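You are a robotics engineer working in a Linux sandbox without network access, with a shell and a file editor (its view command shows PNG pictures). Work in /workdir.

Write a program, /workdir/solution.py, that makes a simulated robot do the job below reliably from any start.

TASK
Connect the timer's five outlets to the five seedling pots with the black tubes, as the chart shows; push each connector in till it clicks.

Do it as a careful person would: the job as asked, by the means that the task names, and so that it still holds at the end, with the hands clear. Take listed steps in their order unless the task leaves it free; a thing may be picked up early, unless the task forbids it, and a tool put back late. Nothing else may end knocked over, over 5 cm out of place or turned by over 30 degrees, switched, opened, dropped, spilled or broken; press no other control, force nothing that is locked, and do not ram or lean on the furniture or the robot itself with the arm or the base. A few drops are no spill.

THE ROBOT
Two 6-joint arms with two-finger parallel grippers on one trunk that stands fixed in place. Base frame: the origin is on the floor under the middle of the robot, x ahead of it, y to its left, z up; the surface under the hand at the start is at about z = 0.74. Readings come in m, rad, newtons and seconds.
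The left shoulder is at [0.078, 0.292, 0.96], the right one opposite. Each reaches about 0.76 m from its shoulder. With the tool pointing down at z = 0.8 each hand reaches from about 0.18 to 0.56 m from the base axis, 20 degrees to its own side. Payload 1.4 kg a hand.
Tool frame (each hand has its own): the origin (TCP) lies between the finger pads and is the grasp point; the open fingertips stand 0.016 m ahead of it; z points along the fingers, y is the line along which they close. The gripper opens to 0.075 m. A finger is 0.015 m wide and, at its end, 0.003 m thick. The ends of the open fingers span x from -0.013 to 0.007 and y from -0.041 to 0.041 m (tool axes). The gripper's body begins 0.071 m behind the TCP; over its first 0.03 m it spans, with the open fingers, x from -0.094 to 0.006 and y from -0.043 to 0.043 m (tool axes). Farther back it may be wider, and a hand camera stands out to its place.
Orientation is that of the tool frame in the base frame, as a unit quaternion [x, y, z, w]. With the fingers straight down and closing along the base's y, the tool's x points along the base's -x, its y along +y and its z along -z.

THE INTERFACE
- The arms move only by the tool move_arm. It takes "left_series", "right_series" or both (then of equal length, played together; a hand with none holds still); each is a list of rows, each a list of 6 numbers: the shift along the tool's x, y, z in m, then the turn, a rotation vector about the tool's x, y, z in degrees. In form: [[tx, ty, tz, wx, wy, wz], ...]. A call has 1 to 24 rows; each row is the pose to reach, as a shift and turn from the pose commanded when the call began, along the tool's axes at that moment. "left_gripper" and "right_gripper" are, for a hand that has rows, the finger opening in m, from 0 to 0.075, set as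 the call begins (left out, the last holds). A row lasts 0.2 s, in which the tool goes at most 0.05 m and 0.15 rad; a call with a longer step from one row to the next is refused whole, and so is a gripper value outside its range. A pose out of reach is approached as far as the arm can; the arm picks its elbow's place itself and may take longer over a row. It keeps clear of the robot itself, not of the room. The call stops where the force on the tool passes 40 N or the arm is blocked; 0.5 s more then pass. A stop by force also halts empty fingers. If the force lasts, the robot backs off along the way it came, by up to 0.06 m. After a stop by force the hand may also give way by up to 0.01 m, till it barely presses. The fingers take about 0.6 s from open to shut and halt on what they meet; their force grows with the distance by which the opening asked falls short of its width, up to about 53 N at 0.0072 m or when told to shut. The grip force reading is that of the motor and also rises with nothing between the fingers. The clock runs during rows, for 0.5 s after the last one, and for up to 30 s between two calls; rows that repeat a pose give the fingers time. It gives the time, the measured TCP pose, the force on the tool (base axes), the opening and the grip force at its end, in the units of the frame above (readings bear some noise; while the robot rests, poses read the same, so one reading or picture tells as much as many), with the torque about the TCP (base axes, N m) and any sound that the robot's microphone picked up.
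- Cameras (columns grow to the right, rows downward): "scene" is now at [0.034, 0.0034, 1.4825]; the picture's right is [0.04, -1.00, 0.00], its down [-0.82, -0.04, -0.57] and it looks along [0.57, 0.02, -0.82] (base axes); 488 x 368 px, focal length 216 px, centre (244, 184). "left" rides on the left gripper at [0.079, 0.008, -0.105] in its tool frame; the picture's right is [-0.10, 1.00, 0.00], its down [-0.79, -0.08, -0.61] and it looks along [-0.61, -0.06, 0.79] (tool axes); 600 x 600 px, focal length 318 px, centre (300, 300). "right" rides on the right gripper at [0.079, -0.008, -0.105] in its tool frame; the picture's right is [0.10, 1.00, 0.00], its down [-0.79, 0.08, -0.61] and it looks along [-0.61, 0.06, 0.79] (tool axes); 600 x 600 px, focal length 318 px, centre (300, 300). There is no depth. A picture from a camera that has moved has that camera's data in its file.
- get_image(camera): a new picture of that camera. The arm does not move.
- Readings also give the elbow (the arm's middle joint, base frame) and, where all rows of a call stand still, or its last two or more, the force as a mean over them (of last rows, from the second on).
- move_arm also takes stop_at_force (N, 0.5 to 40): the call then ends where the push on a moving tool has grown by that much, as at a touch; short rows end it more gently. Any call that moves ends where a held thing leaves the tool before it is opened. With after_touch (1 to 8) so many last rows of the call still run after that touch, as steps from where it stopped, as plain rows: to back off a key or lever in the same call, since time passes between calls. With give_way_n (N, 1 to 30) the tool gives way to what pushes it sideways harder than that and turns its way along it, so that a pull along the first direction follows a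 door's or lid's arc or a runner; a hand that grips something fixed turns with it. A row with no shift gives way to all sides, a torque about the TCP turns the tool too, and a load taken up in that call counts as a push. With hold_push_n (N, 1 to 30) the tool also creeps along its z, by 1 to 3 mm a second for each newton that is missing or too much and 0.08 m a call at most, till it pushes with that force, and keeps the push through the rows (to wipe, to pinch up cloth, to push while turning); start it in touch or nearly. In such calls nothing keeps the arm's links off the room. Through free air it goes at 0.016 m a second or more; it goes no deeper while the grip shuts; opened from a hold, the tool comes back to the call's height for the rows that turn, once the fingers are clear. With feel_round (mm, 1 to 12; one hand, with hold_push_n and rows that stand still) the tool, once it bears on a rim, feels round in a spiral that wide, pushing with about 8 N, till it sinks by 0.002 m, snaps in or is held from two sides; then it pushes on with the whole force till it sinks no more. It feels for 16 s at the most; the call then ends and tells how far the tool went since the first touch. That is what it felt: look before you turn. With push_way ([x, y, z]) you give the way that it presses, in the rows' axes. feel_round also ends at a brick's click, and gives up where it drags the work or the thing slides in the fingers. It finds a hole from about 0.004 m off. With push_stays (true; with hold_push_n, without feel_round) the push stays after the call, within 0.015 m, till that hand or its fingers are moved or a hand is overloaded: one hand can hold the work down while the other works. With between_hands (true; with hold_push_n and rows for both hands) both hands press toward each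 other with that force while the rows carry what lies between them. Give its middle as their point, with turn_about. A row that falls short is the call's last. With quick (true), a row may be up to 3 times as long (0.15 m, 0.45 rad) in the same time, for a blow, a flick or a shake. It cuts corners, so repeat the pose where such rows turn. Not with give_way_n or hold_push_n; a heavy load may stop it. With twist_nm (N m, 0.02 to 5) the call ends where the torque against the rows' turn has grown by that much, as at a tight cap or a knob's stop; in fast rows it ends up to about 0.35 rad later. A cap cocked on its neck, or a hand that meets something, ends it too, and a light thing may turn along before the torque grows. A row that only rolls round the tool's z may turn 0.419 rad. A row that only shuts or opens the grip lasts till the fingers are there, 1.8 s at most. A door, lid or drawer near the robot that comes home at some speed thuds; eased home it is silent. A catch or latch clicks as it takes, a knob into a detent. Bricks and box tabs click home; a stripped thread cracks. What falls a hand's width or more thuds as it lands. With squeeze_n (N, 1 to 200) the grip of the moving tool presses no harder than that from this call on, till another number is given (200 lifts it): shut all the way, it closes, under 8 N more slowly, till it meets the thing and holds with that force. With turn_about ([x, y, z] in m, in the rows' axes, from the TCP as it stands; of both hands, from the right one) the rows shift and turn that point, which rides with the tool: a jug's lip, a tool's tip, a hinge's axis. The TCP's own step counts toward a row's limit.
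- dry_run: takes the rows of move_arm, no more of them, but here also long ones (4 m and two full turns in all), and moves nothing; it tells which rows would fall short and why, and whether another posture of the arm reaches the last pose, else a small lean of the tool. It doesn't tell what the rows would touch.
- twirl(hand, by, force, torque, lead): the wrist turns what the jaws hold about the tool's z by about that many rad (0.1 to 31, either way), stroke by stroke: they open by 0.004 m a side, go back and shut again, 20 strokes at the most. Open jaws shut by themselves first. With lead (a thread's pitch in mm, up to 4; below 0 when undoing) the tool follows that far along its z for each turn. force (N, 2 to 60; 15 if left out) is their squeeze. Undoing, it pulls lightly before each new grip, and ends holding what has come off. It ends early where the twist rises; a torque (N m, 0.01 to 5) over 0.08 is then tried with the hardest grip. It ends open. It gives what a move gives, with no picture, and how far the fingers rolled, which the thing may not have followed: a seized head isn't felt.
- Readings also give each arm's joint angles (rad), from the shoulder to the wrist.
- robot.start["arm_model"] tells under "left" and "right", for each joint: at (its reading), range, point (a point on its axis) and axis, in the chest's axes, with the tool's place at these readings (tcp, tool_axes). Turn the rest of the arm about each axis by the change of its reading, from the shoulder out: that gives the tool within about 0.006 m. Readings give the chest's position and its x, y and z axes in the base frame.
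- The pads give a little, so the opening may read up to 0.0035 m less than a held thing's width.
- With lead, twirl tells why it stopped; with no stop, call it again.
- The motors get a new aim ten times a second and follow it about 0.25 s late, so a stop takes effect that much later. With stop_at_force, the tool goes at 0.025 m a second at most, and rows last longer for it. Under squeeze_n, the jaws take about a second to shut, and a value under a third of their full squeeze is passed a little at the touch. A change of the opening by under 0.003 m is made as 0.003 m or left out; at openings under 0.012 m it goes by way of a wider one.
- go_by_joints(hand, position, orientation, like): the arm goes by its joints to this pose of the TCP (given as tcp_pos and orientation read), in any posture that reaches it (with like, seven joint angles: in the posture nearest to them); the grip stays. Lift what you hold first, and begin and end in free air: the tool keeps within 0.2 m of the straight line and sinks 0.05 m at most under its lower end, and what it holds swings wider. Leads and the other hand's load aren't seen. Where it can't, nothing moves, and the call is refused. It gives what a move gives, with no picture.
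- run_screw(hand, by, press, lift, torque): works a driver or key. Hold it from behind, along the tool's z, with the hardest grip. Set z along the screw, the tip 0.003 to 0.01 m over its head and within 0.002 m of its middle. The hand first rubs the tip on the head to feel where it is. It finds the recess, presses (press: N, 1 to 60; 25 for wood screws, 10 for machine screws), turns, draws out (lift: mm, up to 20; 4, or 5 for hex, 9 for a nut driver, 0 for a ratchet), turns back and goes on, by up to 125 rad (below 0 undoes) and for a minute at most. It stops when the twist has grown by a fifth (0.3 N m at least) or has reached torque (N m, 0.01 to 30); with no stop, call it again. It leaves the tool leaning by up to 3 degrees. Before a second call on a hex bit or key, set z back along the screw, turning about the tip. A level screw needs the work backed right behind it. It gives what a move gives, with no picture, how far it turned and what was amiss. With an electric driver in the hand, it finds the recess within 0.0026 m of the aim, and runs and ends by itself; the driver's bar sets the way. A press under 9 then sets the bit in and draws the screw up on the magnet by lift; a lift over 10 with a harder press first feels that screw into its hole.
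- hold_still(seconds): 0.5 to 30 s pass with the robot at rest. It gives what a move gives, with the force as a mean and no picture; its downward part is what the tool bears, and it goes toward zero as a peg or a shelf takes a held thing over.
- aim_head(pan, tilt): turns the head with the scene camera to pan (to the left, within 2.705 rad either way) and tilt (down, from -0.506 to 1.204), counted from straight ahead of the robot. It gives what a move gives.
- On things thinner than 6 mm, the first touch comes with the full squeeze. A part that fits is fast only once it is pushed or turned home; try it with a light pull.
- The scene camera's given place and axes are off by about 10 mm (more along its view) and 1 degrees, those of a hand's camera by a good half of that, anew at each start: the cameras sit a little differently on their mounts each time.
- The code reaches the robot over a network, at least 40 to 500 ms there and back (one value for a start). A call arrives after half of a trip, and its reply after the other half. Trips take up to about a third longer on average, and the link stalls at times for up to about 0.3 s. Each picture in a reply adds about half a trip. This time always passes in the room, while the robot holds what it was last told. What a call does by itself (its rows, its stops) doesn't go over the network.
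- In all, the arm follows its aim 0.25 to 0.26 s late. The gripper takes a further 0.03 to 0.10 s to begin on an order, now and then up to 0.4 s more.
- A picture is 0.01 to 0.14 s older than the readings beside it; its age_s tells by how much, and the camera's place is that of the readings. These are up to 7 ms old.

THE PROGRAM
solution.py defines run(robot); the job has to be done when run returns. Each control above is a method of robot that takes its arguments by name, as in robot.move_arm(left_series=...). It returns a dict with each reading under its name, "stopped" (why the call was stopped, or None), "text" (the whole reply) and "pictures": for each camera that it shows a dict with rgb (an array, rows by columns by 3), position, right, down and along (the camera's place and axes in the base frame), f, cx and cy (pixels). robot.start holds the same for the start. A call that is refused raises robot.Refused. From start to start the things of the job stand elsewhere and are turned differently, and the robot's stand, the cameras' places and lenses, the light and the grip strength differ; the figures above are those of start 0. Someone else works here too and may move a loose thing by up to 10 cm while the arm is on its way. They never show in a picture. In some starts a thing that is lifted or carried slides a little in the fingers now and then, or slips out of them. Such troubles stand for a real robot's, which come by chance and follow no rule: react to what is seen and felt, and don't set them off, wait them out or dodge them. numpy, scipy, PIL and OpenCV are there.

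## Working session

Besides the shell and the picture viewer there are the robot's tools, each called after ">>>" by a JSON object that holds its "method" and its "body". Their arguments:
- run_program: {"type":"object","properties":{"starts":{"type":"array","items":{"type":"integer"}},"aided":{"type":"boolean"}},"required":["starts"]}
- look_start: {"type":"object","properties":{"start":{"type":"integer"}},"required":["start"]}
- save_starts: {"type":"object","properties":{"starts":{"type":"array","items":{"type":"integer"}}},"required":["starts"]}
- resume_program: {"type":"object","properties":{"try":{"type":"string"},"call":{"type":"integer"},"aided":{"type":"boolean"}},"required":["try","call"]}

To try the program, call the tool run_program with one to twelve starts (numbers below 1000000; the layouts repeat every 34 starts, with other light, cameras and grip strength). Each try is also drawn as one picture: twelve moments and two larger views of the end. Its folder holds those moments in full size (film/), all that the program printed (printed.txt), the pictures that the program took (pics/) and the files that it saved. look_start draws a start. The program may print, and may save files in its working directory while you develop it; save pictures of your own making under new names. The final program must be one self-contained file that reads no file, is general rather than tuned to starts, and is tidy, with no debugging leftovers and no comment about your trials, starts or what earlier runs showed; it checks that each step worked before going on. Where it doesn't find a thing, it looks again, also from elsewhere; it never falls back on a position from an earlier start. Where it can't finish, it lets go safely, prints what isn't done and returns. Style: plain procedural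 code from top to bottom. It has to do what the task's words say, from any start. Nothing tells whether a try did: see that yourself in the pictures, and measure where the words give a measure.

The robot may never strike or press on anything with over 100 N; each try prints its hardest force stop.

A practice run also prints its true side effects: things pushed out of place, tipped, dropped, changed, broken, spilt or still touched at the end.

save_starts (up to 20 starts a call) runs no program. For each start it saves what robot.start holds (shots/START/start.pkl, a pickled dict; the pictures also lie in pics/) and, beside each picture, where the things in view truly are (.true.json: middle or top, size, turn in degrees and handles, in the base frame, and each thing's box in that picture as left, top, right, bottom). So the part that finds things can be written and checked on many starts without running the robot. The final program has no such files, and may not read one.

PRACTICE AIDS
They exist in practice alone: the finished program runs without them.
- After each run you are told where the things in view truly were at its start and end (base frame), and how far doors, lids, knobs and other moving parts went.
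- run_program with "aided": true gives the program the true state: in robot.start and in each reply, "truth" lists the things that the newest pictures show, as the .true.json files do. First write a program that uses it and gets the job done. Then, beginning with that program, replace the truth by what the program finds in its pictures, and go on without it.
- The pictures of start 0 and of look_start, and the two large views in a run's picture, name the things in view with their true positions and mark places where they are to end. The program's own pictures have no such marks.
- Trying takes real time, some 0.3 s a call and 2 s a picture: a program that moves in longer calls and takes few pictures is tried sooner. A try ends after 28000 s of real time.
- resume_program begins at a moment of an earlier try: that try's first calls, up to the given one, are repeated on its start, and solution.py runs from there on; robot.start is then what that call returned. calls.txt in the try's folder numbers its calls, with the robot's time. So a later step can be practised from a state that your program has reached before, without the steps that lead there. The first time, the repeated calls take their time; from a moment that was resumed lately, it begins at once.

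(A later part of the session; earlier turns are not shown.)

View /workdir/tmp/a.png

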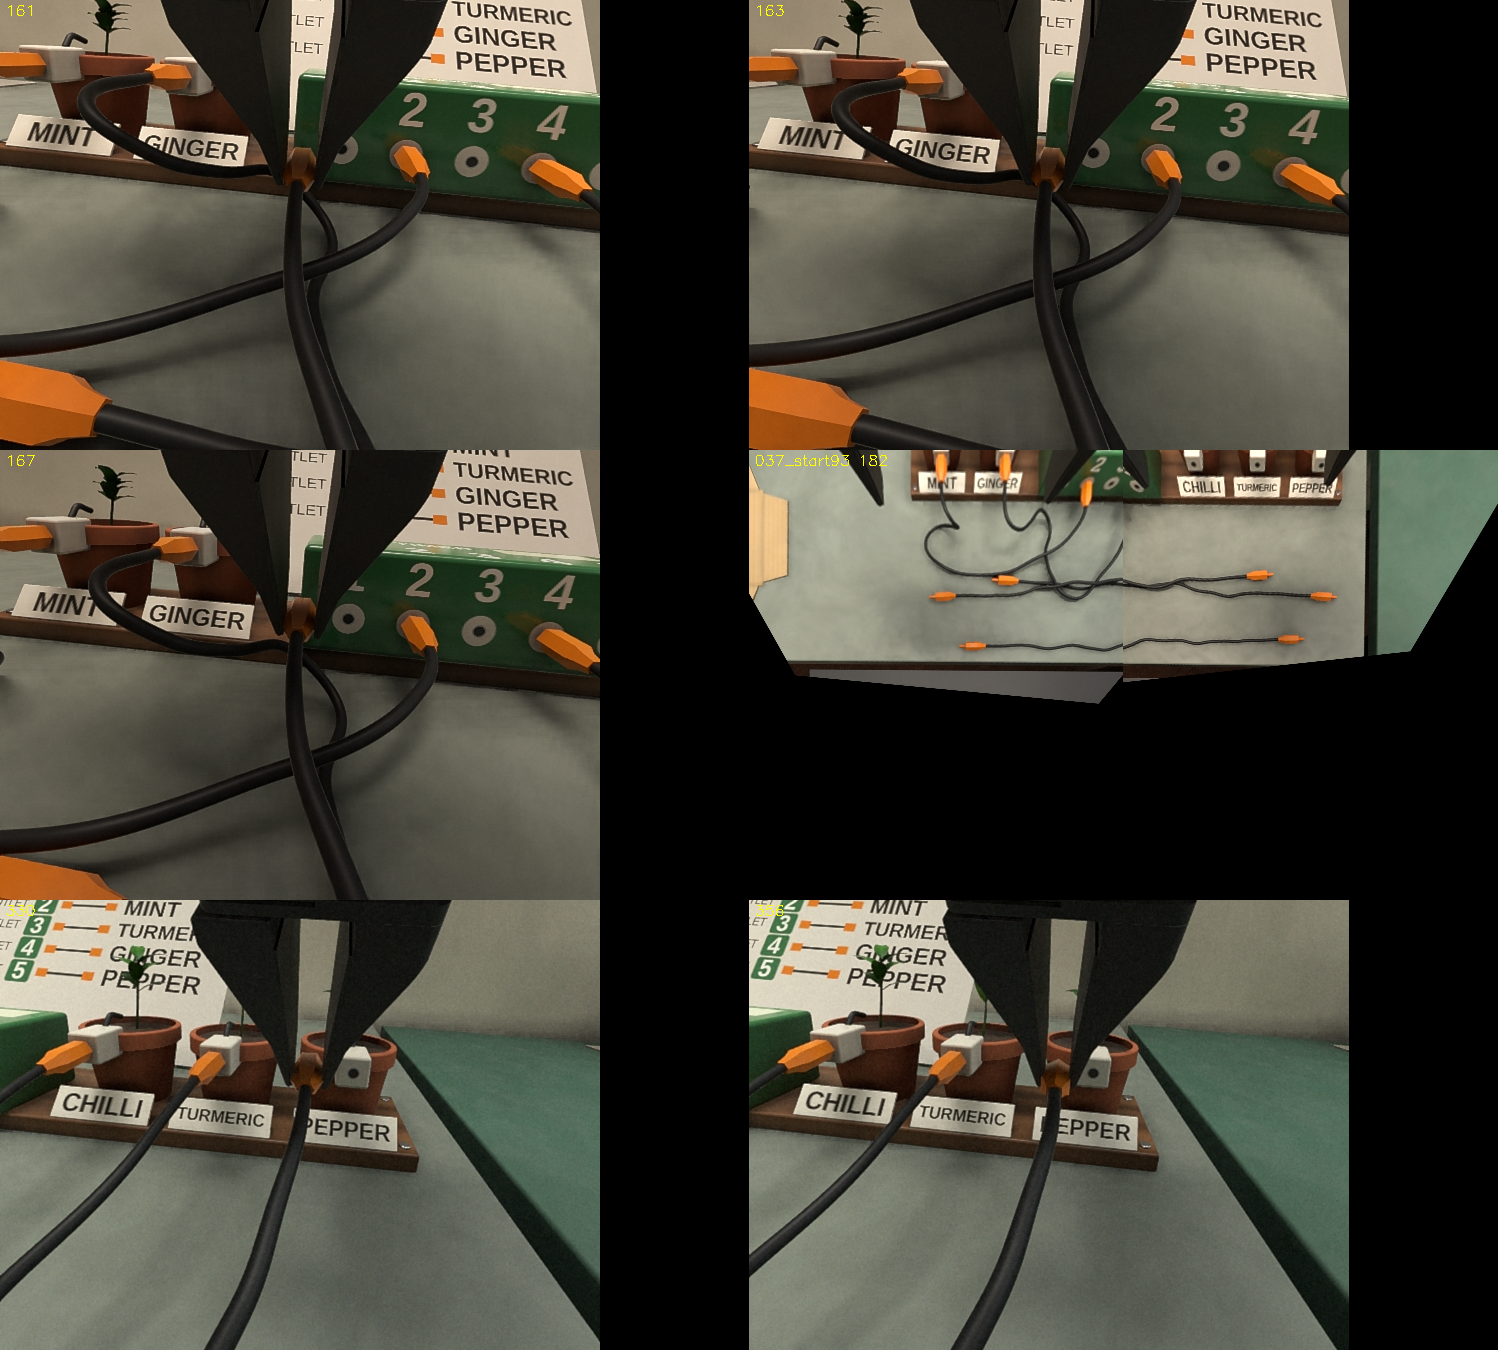

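```bash
cd /workdir && cat > tmp/pushes.py <<'EOF'
import glob,re,sys,collections,numpy as np
cnt=collections.Counter(); rows=[]
for f in sorted(glob.glob('runs/03[1-9]_start*/log.txt')+glob.glob('runs/04*_start*/log.txt')):
    L=open(f).read().split('\n'); cur=None; ins=None; last=None; held=None
    for l in L+['INSERT x x']:
        if l.startswith('INSERT') or l.startswith('   touch') or l.startswith('SURVEY'):
            if cur: 
                ok=any('snap' in c for c in cur); cnt[(len(cur),ok)]+=1
                if len(cur)>1 or not ok: print(f[5:-8],ins,held,'at',last,'|',' ; '.join(re.sub(r'\s+',' ',c[8:]).replace(' True','') for c in cur))
            cur=[]
        if l.startswith('INSERT'): ins=' '.join(l.split()[1:3])
        if l.startswith('   held') and not cur: held=l.split()[6]
        if l.startswith('   stroke'): last=re.sub(r'\s+',' ',l.split('->')[1])
        if l.startswith('   push'): cur.append(l)
print(cnt)
EOF
python3 tmp/pushes.py
```

```text
031_start11 left 1 0.2 at  [-4.3 -0.2 6.5] | 16 [ 6.4 0.2 -1.2] snap 0.0109 ; 16 [ 6.5 0.2 -1.2] snap 0.0109
031_start11 right 4 -1.4 at  [ 0.5 -1.4 -4.3] | 16 [5.5 0.1 1. ] 0.0125 ; 19 [9.1 0. 1.5] snap 0.0122
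031_start33 right 7 -2.4 at  [ 5.9 -1.5 7.3] | 16 [ 2.1 -0.6 -2.1] 0.0123 ; 19 [ 2.5 -0. -1.5] 0.0123 ; 24 [ 2.7 0.1 -2.3] 0.0123
032_start48 left 3 -0.8 at  [1.6 0.6 7.7] | 16 [-0. 0.1 -1.9] 0.0108
032_start51 right 0 -0.8 at  [ 2.7 -0.9 4.3] | 16 [ 4.6 -0.4 -2.1] 0.0124 ; 19 [ 8. 0.3 -1.4] snap 0.0124
032_start52 right 9 -3.4 at  [ 5.5 -1. -6.9] | 16 [ 4.9 -0.6 0.9] 0.0111 ; 19 [ 5.8 -0.6 1. ] 0.0111 ; 24 [ 6.3 -0. -0. ] snap 0.0111 False ; 16 [ 9.2 -0.5 0.8] snap 0.0111
032_start54 left 1 -0.2 at  [1.1 0.7 6.5] | 16 [ 3.6 -0.7 -1.6] 0.0122 ; 19 [ 8.9 -0.4 -1.8] snap 0.0108
032_start54 right 2 -1.0 at  [ 0.8 -3.5 -3.2] | 16 [ 1. -0.2 -1.1] 0.0124
037_start101 right 8 -2.2 at  [ 3. -0.7 5.9] | 16 [-0.2 -0.4 0.3] 0.0125
037_start69 left 3 -1.4 at  [1.1 1.3 6.7] | 16 [-0.3 -0.1 -1.5] 0.0123
037_start69 right 2 -0.4 at  [3.9 0.1 5.4] | 16 [ 4.2 -0.3 -1.4] 0.0124 ; 19 [ 4.7 -0.4 -1.5] 0.0124 ; 24 [ 6. -0.4 -1.9] 0.0124
037_start87 right 7 -1.0 at  [1.2 0.5 3.1] | 16 [ 5.5 -0.6 0.7] 0.0124 ; 19 [6.4 0.4 0.9] 0.0124 ; 24 [ 9.8 -0.1 -0.2] snap 0.0124
037_start87 right 2 -0.8 at  [ 2.8 -1. 5.1] | 16 [ 3.6 -0.7 -1.4] 0.0124 ; 19 [ 3.9 -0.3 -1.5] 0.0124 ; 24 [ 7.9 -0.1 -1.8] snap 0.0124
037_start87 right 9 -0.8 at  [4.4 1.7 5.7] | 16 [ 4. -0.1 -1.5] 0.0124 ; 19 [ 4.2 -1.6 -1.3] 0.0124 ; 24 [-0.9 0.7 -1.8] 0.0108 False
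037_start87 right 9 -0.8 at  [4.7 0.1 5.3] | 16 [ 3.7 0.2 -1.2] 0.0108 ; 19 [ 4.2 0.5 -0.8] 0.0108 ; 24 [ 2.9 2.2 -2.4] 0.0108 False
037_start90 right 0 -0.0 at  [ 3.9 -2.2 3.3] | 16 [ 4.4 -0.9 0.4] 0.0125 ; 19 [ 4.8 -0.9 0.4] 0.0125 ; 24 [ 5.5 -0.9 -0.2] 0.0125
Counter({(1, True): 386, (3, False): 5, (2, True): 4, (1, False): 4, (3, True): 2, (4, True): 1})
```

```bash
cd /workdir && python3 dev/sm.py 037_start80; awk '/PICK \(-114 -339/{f=1} f{print} /SURVEY/{if(f){c++; if(c==2) exit}}' runs/037_start80/log.txt | grep -v "seated\|absorbed" | cut -c1-260;  python3 dev/vw.py 037_start80 s28 s60 s149 s162 s184 151
```

```text
== 037_start80
LINES [(0, 7, 'left'), (2, 8, 'left'), (3, 6, 'left'), (1, 5, 'left'), (4, 9, 'right')] [ 0.4921 0.1356 0.7753 -0.0068]
t47 f10 p0 #28 L(-43 302 y88 c0.03)[-15 36 0] h g12.6 land0 (-155 -308) -347.6 IN0 s....P!
t122 f9 p1 #60 R(-128 -331 y-73 c0.87) h g0.0
t145 f9 p1 #73 R(-124 -329 y-76 c0.38)[15 36 0] h g12.0 UNFIT(0.6 0.8 -5.6 0.73) lay(-63 -302 y-80)
t172 f9 p1 #89 R(-56 -298 y-65 c0.10) h g12.6 T502 IN7 s....P!
t229 f8 p2 #118 L(-173 322 y104 c0.04) h g12.6 land2 (-140 -380) -380.0 IN2 s...P!
t302 f7 p3 #149 R(-114 -339 y137 c0.71)[-30 36 0] h g0.0 <160:thud>
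t328 f7 p3 #162 L(-121 -327 y-49 c0.09) h g12.6 lay(-128 -380 y-90) <178:out of reach> CLOSE 7 1.0
t367 f4 p3! #184 R(-123 -380 y-70 c0.01) h g12.6 T503 IN8 s............ s....P!
t470 f6 p4 #234 L(-118 298 y91 c0.05) h g12.6 land3 (-155 344) 363.8 IN3 s....P!
t536 f5 p5 #265 L(-169 274 y53 c0.04) h g12.6 T499 IN6 s....P!
t592 f4 p6 #294 L(-199 152 y81 c0.04) h g12.6 land1 (-155 416) 456.2 IN1 s....P!
t657 f3 p7 #324 L(-131 419 y67 c0.04) h g12.6 T496 IN5 s............P!
t736 f2 p8 #361 R(-93 -342 y-93 c0.08)[15 36 0] h g12.6 land4 (-155 -372) -372.4 IN4 s.....P!
t803 f1 p9 #392 R(-139 -380 y-43 c0.03) h g12.6 T502 IN9 s.....P!
t863 f0 p10
PICK (-114 -339 -1 y137 c0.71) right -30 36.0 0 call 149
   moved right call 150 t 309.5 err [-0.6 -1.  -0.8] surprise [-4.  0.  2. -0. -2. -2.] [-1  1  1 -1 -1 -1]
   holes right call 151 [8, 9] of 7 dots
   hover ('(-115 -339 -1 y131 c0.14)', array([-0.6,  0.6,  0. ]), np.float64(0.98)) call 151
   down [-2.  -0.7 15.1] [0.5, 0.0, 1.0]
   down [-0.4 -0.5 11.9] [0.2, -0.6, 3.3]
   down [-0.7  0.8 10.1] [-3.4, -1.5, 9.1]
   down [0.1 2.5 9. ] [-3.5, -1.9, 14.6]
   grip 0.0 at [ -4.6 -13.5   9. ]
   call 160 t 328.2 ['heard: thud']
   moved left call 160 t 328.2 err [-0.1  0.3 -0. ] surprise [  1. -17.  -1. -22.  -1.   0.] [0 0 0 0 0 0]
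   moved right call 160 t 328.2 err [-0.7 -0.8  0.1] surprise [ 0. -3.  3.  1.  0.  0.] [ 1 -1  1  1  1  1]
   holes left call 161 [1, 3, 4, 5, 6] of 23 dots
   holes right call 162 [1, 3, 4, 6, 8] of 15 dots
SURVEY 7 t 328.2 plugged {0, 2, 7} ['(-197 153 -1 y88 c0.03)', '(-186 -353 -1 y-88 c0.05)', '(-118 298 -1 y91 c0.06)', '(-121 -327 -1 y-49 c0.09)', '(-93 -345 -1 y-92 c0.08)', '(-64 -206 -1 y-86 c0.08)', '(-40 159 -1 y84 c0.04)']
   mate (-141 -380 -1 y-75 c0.00) [(0.017, '(-121 -327 -1 y-49 c0.09)'), (0.034, '(-93 -345 -1 y-92 c0.08)'), (0.053, '(-186 -353 -1 y-88 c0.05)')]
PICK (-121 -327 -1 y-49 c0.09) left 0 36.0 0 call 162
   moved right call 163 t 333.2 err [-0.1 -1.4 -1.5] surprise [-6. -1.  7. -8. -4. -8.] [-1  1 -1  1 -1 -1]
   moved left call 164 t 337.9 err [2.2 0.2 4. ] surprise [-1. -6. -3.  1.  8. -2.] [ 1  1  1 -1  1 -1]
   holes left call 165 [8, 9] of 15 dots
   hover ('(-121 -327 -1 y-50 c0.13)', array([-0.6,  1. ,  0. ]), np.float64(0.88)) call 165
   down [ 0.5  1.  15.6] [-0.6, 0.4, 0.9]
   down [-0.6 -0.3  9. ] [1.0, -0.2, 1.2]
   down [-1.  -0.2  4.2] [1.0, -1.0, 0.4]
   down [-1.   0.7  0.1] [-1.9, 3.0, 3.2]
   grip 0.0126 at [-1.2 -0.4  0.1]
   held ahead 1.2 aside 0.2 above -0.0 score 0.67 call 173
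   lay down at (-128 -380 -1 y-90 c0.00)
   moved right call 174 t 350.6 err [ 0.   0.2 -1.3] surprise [ 1. -0.  3. -4.  1.  2.] [-1  1 -1  1 -1 -1]
   call 178 t 359.1 ['right hand out of reach, approached as far as the arm can: row 8 (row 8: the arm would meet the other arm; short by 0.034 m and 0.017 rad)']
   holes left call 180 [8, 9] of 3 dots
   holes right call 181 [1, 3, 4, 9] of 26 dots
   moved left call 182 t 365.3 err [-4.   1.   2.4] surprise [-12. -29.  25. -12. -16.  13.] [-1 -1  1  1 -1 -1]
   moved right call 183 t 367.7 err [ 1.1 -3.1 -2.5] surprise [-5.  2.  8. -6.  2. -6.] [ 1  1 -1 -1  1  1]
   holes right call 184 [1, 3, 4, 8, 9] of 13 dots
   CLOSE 7 1.0
SURVEY 4 t 367.7 plugged {0, 2, 7} ['(-92 -346 -1 y-92 c0.02)', '(-184 -354 -1 y-89 c0.00)', '(-123 -380 -1 y-70 c0.01)', '(-64 -206 -1 y-86 c0.08)']
```

View /workdir/tmp/a.png

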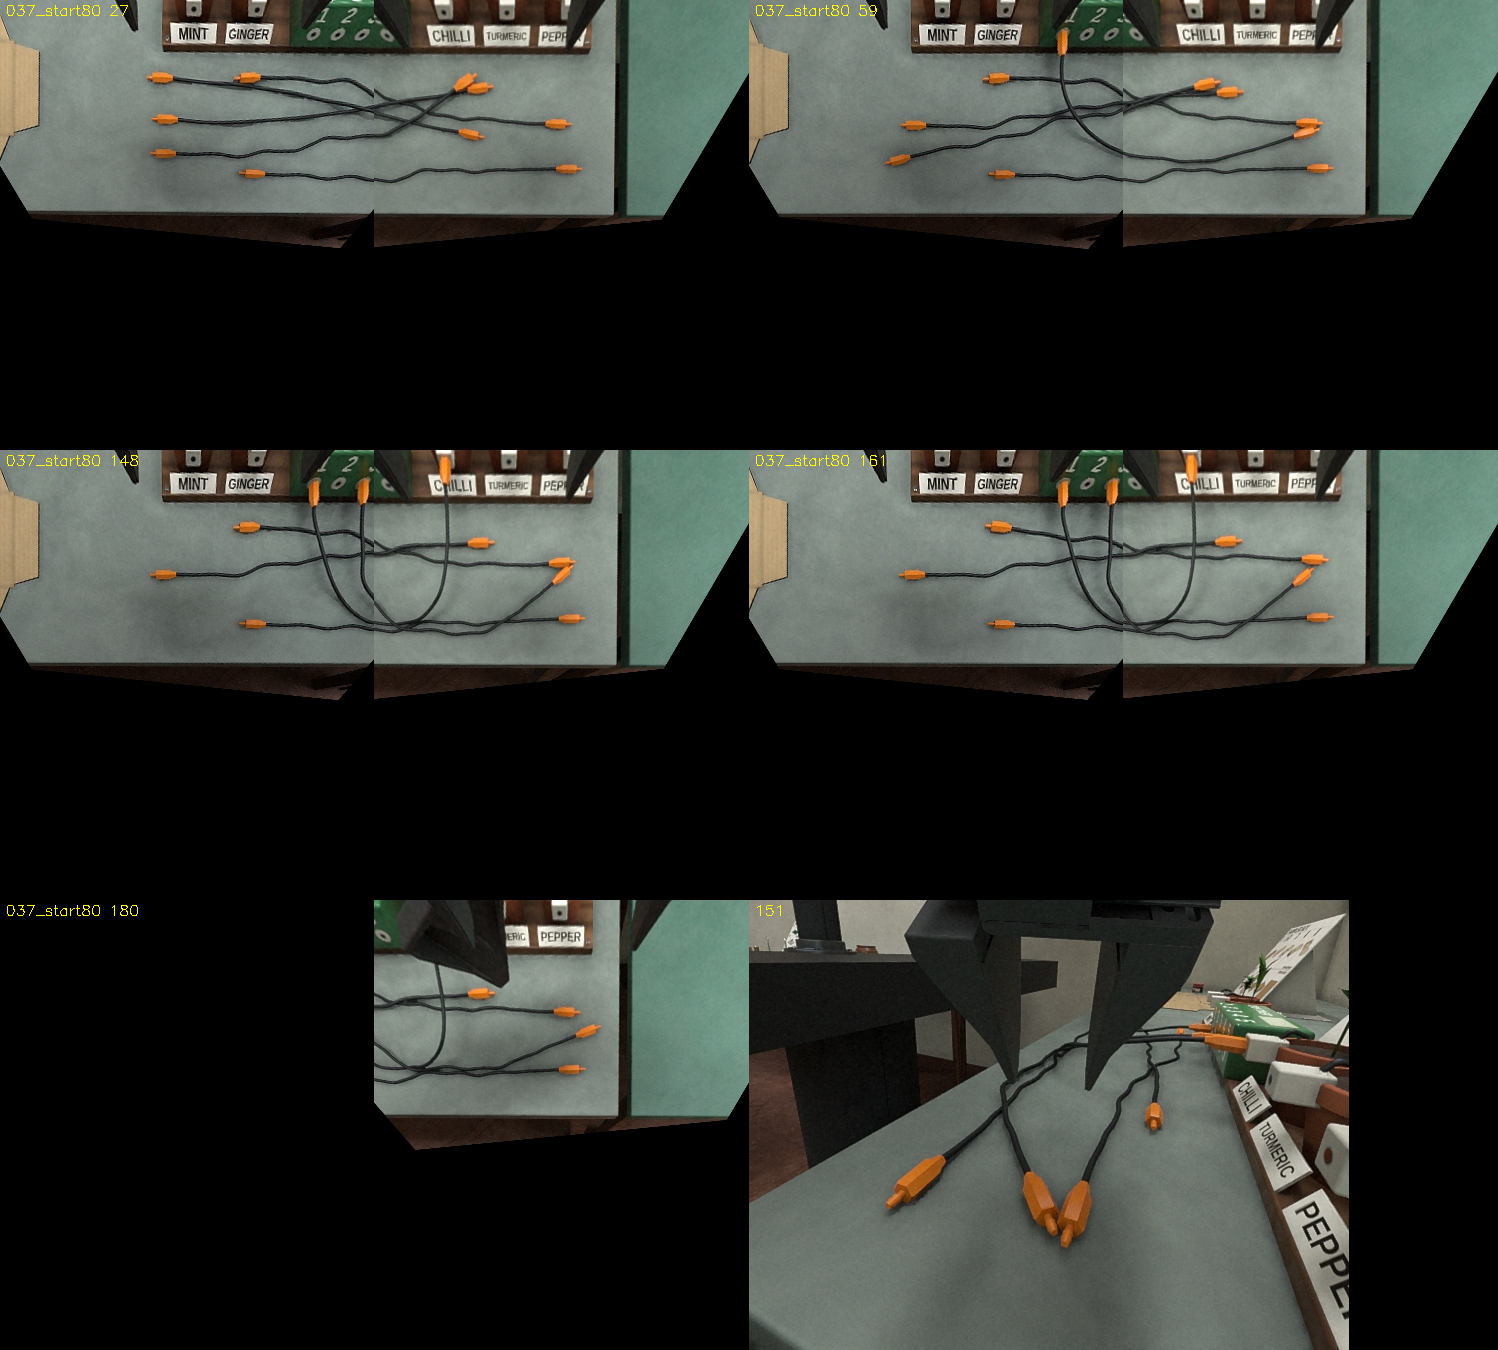

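```bash
cd /workdir && cat > tmp/rounds.py <<'EOF'
import glob,re,sys,collections,numpy as np
for group in sys.argv[1:]:
    cnt=collections.Counter(); n=0; rounds=[]
    for g in group.split(','):
      for f in sorted(glob.glob('runs/%s_start*/log.txt'%g)):
        n+=1; R=open(f).read().split('\nSURVEY')[1:]; rounds.append(len(R)-1)
        for r in R:
            if 'PICK' not in r and 'UNPLUG' not in r: continue
            kind='unplug' if 'UNPLUG' in r else 'mate' if '   mate' in r else 'start'
            if 'snap' in r: res='ok'
            elif 'LOST' in r: res='lost'
            elif 'INSERT' in r: res='insfail'
            elif 'TETHER' in r: res='wrong'
            elif 'LAND' in r: res='relay'
            elif 'held ahead' in r: res='unfit'
            elif 'lay down' in r: res='aside'
            else: res='nogrip'
            cnt[kind,res]+=1
    print(group,n,sorted(rounds)); print('  ',sorted(cnt.items()))
EOF
python3 tmp/rounds.py 031,032,033 036,037; python3 dev/vw.py 037_start69 s77 s268 s355 037_start70 s268 s283 037_start82 s280
```

```text
031,032,033 19 [10, 10, 10, 11, 11, 11, 12, 12, 12, 13, 13, 14, 14, 14, 15, 18, 22, 40, 44]
   [(('mate', 'insfail'), 1), (('mate', 'nogrip'), 8), (('mate', 'ok'), 98), (('mate', 'unfit'), 3), (('start', 'aside'), 13), (('start', 'insfail'), 7), (('start', 'lost'), 1), (('start', 'nogrip'), 17), (('start', 'ok'), 94), (('start', 'relay'), 1), (('start', 'unfit'), 5), (('unplug', 'insfail'), 1), (('unplug', 'nogrip'), 5), (('unplug', 'ok'), 12), (('unplug', 'relay'), 2)]
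036,037 18 [10, 10, 10, 11, 11, 11, 11, 12, 12, 13, 13, 14, 14, 14, 16, 17, 17, 32]
   [(('mate', 'insfail'), 1), (('mate', 'lost'), 3), (('mate', 'nogrip'), 6), (('mate', 'ok'), 92), (('mate', 'unfit'), 6), (('mate', 'wrong'), 3), (('start', 'aside'), 13), (('start', 'insfail'), 7), (('start', 'nogrip'), 5), (('start', 'ok'), 91), (('start', 'relay'), 5), (('start', 'unfit'), 13), (('unplug', 'insfail'), 1), (('unplug', 'ok'), 2)]
```

View /workdir/tmp/a.png

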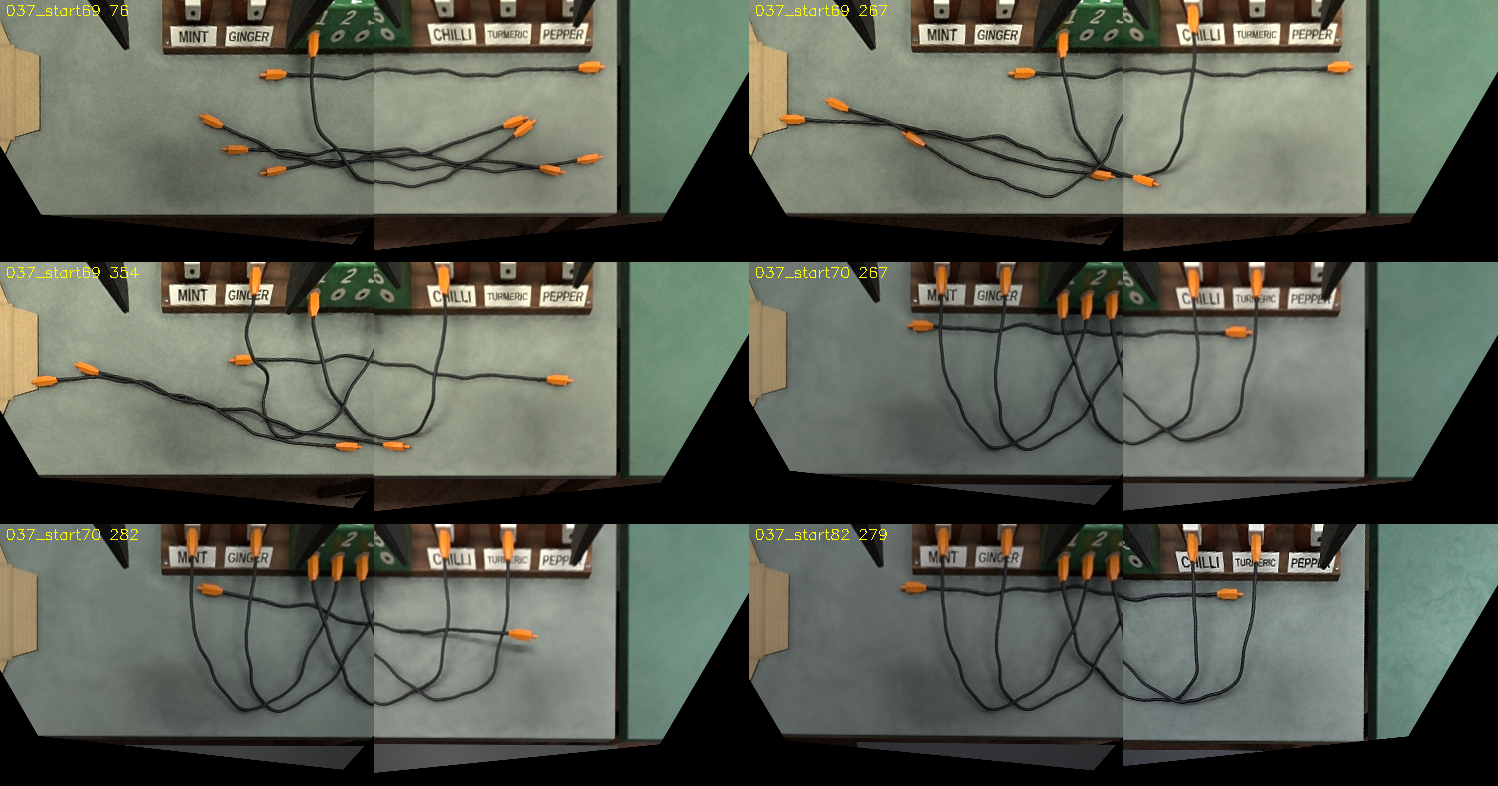

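```bash
cd /workdir && awk '/INSERT right 2/{f=1} f{print} /lay down/{if(f){c++; f=0; if(c==2) exit}}' runs/037_start69/log.txt | grep -v "seated" | cut -c1-150 | head -120
```

```text
INSERT right 2 t 1263.8 call 587
   moved right call 588 t 1265.8 err [-1.3  1.4 -1.3] surprise [ 2.  5. -4.  4. -1.  7.] [-1 -1  1 -1 -1 -1]
   holes right call 589 [2, 4] of 9 dots
   absorbed 2 points, rms px 0.14 local [ 0.3  1.3 -0.3 -1.   0.1  1. ]
   held ahead -0.8 aside 0.2 above -2.4 score 0.71 call 589
   touch [3.1 1.4 5.7] level 0.5
   stroke [-0.7 -2.8] drag 0.8 side 0.0 -> [3.1 1.9 2.2]
   stroke [-0.7  3.8] drag 2.2 side -0.3 -> [3.8 2.5 6.9]
   stroke [-0.7 -2.8] drag 1.3 side -0.7 -> [ 2.9 -1.6 -0.5]
   stroke [-2.3  3.8] drag 2.0 side -0.6 -> [ 3.7 -1.8  6.1]
   stroke [-3.4 -2.8] drag 1.3 side -0.7 -> [ 3.  -3.9  2.2]
   stroke [-2.   3.8] drag 2.6 side -0.6 -> [ 3.8 -3.   8. ]
   stroke [-0.  -2.8] drag 1.4 side -0.5 -> [ 2.9 -4.1  1.2]
   stroke [1.4 3.8] drag 2.6 side 0.0 -> [ 3.6  1.8 12.1]
   moved right call 603 t 1301.2 err [0.4 4.3 3.5] surprise [  5.  -0. -12.   2.   3.   2.] [-1 -1  1 -1 -1 -1]
   holes right call 604 [2, 4] of 10 dots
   absorbed 2 points, rms px 0.13 local [ 0.4  1.3 -0.3 -0.8  0.   1. ]
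   held ahead -0.8 aside 0.4 above -2.4 score 0.76 call 604
   touch [3.1 1.8 8.6] level 3.0
   stroke [-0.7 -0.3] drag 0.8 side 0.0 -> [3.3 1.3 4.8]
   stroke [-0.7  6.3] drag 2.2 side -0.2 -> [ 3.8  1.9 11.7]
   stroke [-0.7 -0.3] drag 0.7 side -0.6 -> [ 3.2 -0.8  4.6]
   stroke [-2.3  6.3] drag 2.0 side -0.5 -> [ 3.4 -0.7 10.9]
   stroke [-3.4 -0.3] drag 0.7 side -0.7 -> [ 3.2 -6.3  2.7]
   stroke [-2.   6.3] drag 1.6 side -0.4 -> [ 3.4 -4.9  9.3]
   stroke [-0.  -0.3] drag 0.7 side -0.0 -> [ 3.  -3.7  5.2]
   stroke [1.4 6.3] drag 2.3 side 0.4 -> [ 3.6  2.5 15. ]
   moved right call 618 t 1335.8 err [-0.5  3.   5. ] surprise [  4. -11.   2.  -1.  -0.   1.] [-1 -1  1 -1 -1 -1]
   holes right call 619 [2, 4] of 11 dots
   absorbed 2 points, rms px 0.12 local [ 0.2  1.1 -0.4 -0.7  0.1  0.9]
   held ahead -0.8 aside -0.2 above -2.4 score 0.74 call 619
   touch [2.7 0.8 3. ] level -1.9
   stroke [-0.7 -5.2] drag 0.8 side 0.0 -> [2.7 0.9 1.9]
   stroke [-0.7  1.4] drag 2.6 side -0.2 -> [3.7 1.2 5.6]
   stroke [-0.7 -5.2] drag 1.4 side -0.4 -> [ 2.8 -2.5 -2. ]
   stroke [-2.3  1.4] drag 2.3 side -0.2 -> [ 3.4 -2.7  3. ]
   stroke [-3.4 -5.2] drag 1.9 side -0.1 -> [ 2.5 -3.2  1.4]
   stroke [-2.   1.4] drag 2.6 side -0.2 -> [ 3.4 -2.1  5.7]
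   stroke [-0.  -5.2] drag 1.4 side -0.2 -> [ 2.6 -2.3  1.2]
   stroke [1.4 1.4] drag 2.6 side 0.1 -> [3.2 2.2 8.9]
   moved right call 633 t 1371.3 err [ 0.4  2.3 -1.7] surprise [ 2.  6. -4. -6. -3. -1.] [-1 -1  1 -1 -1 -1]
   holes right call 634 [2, 4] of 15 dots
   absorbed 2 points, rms px 0.11 local [ 0.2  1.  -0.3 -0.7  0.1  0.8]
   held ahead -0.8 aside 0.2 above -2.0 score 0.7 call 634
   touch [2.9 0.6 5.2] level 0.5
   stroke [-0.7 -2.8] drag 0.8 side 0.0 -> [3.  0.3 2.4]
   stroke [-0.7  3.8] drag 2.2 side -0.1 -> [3.5 1.1 7.9]
   stroke [-0.7 -2.8] drag 1.1 side -0.3 -> [ 2.9 -1.5  0.8]
   stroke [-2.3  3.8] drag 2.1 side -0.2 -> [ 3.5 -1.9  5.8]
   stroke [-3.4 -2.8] drag 1.5 side -0.3 -> [ 2.7 -2.9  2. ]
   stroke [-2.   3.8] drag 2.6 side -0.3 -> [ 3.5 -2.8  8.1]
   stroke [-0.  -2.8] drag 1.4 side -0.2 -> [ 2.7 -4.6 -0.6]
   stroke [1.4 3.8] drag 2.0 side 0.3 -> [3.4 1.1 8.8]
   stroke [ 2.8 -2.8] drag 0.6 side 0.3 -> [2.8 3.  3.2]
   stroke [2.  3.8] drag 2.3 side 0.3 -> [3.4 3.8 8.8]
   stroke [ 0.3 -2.8] drag 0.9 side 0.1 -> [2.6 1.9 0.6]
   stroke [-1.2  3.8] drag 1.8 side -0.1 -> [3.6 2.8 5.5]
   lay down at (-120 200 -0 y88 c0.00)
INSERT right 2 t 1471.8 call 673
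   moved right call 674 t 1473.8 err [-2.  -1.  -3.4] surprise [3. 4. 5. 1. 0. 2.] [-1 -1  1 -1 -1 -1]
   holes right call 675 [2, 4] of 7 dots
   absorbed 2 points, rms px 0.14 local [ 0.3  1.1 -0.4 -0.9  0.1  0.9]
   held ahead 2.3 aside 0.6 above -0.4 score 0.63 call 675
   touch [3.1 0.1 3.4] level 0.5
   stroke [-0.7 -2.8] drag 0.8 side 0.0 -> [4.1 0.  4.1]
   stroke [-0.7  3.8] drag 2.6 side -0.1 -> [3.9 0.1 5.4]
   push 16 [ 4.2 -0.3 -1.4]  0.0124 True
   push 19 [ 4.7 -0.4 -1.5]  0.0124 True
   push 24 [ 6.  -0.4 -1.9]  0.0124 True
   moved right call 686 t 1501.8 err [ 28.2 -18.6 -10.3] surprise [-48.  34.  -4. -63.  43.  -7.] [-1 -1  1 -1 -1 -1]
   ASTRAY right [-48.  34.  -4. -63.  43.  -7.] call 686
   holes right call 688 [4] of 7 dots
   absorbed 1 points, rms px 0.04 local [-0.3 -0.9  0.4 -0.2 -0.1 -0.3]
   held ahead 2.3 aside 0.2 above -0.4 score 0.65 call 688
   moved right call 689 t 1505.7 err [-28.7  14.9  12.8] surprise [ 43. -42.   6.  65. -50.  -2.] [-1 -1  1 -1 -1 -1]
   ASTRAY right [ 43. -42.   6.  65. -50.  -2.] call 689
   holes right call 691 [2, 4] of 15 dots
   absorbed 2 points, rms px 0.14 local [ 0.2  1.   0.  -1.  -0.1  0.9]
   held ahead 2.3 aside -0.6 above -5.4 score 0.7 call 691
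   lay down at (-88 117 -0 y84 c0.00)
```

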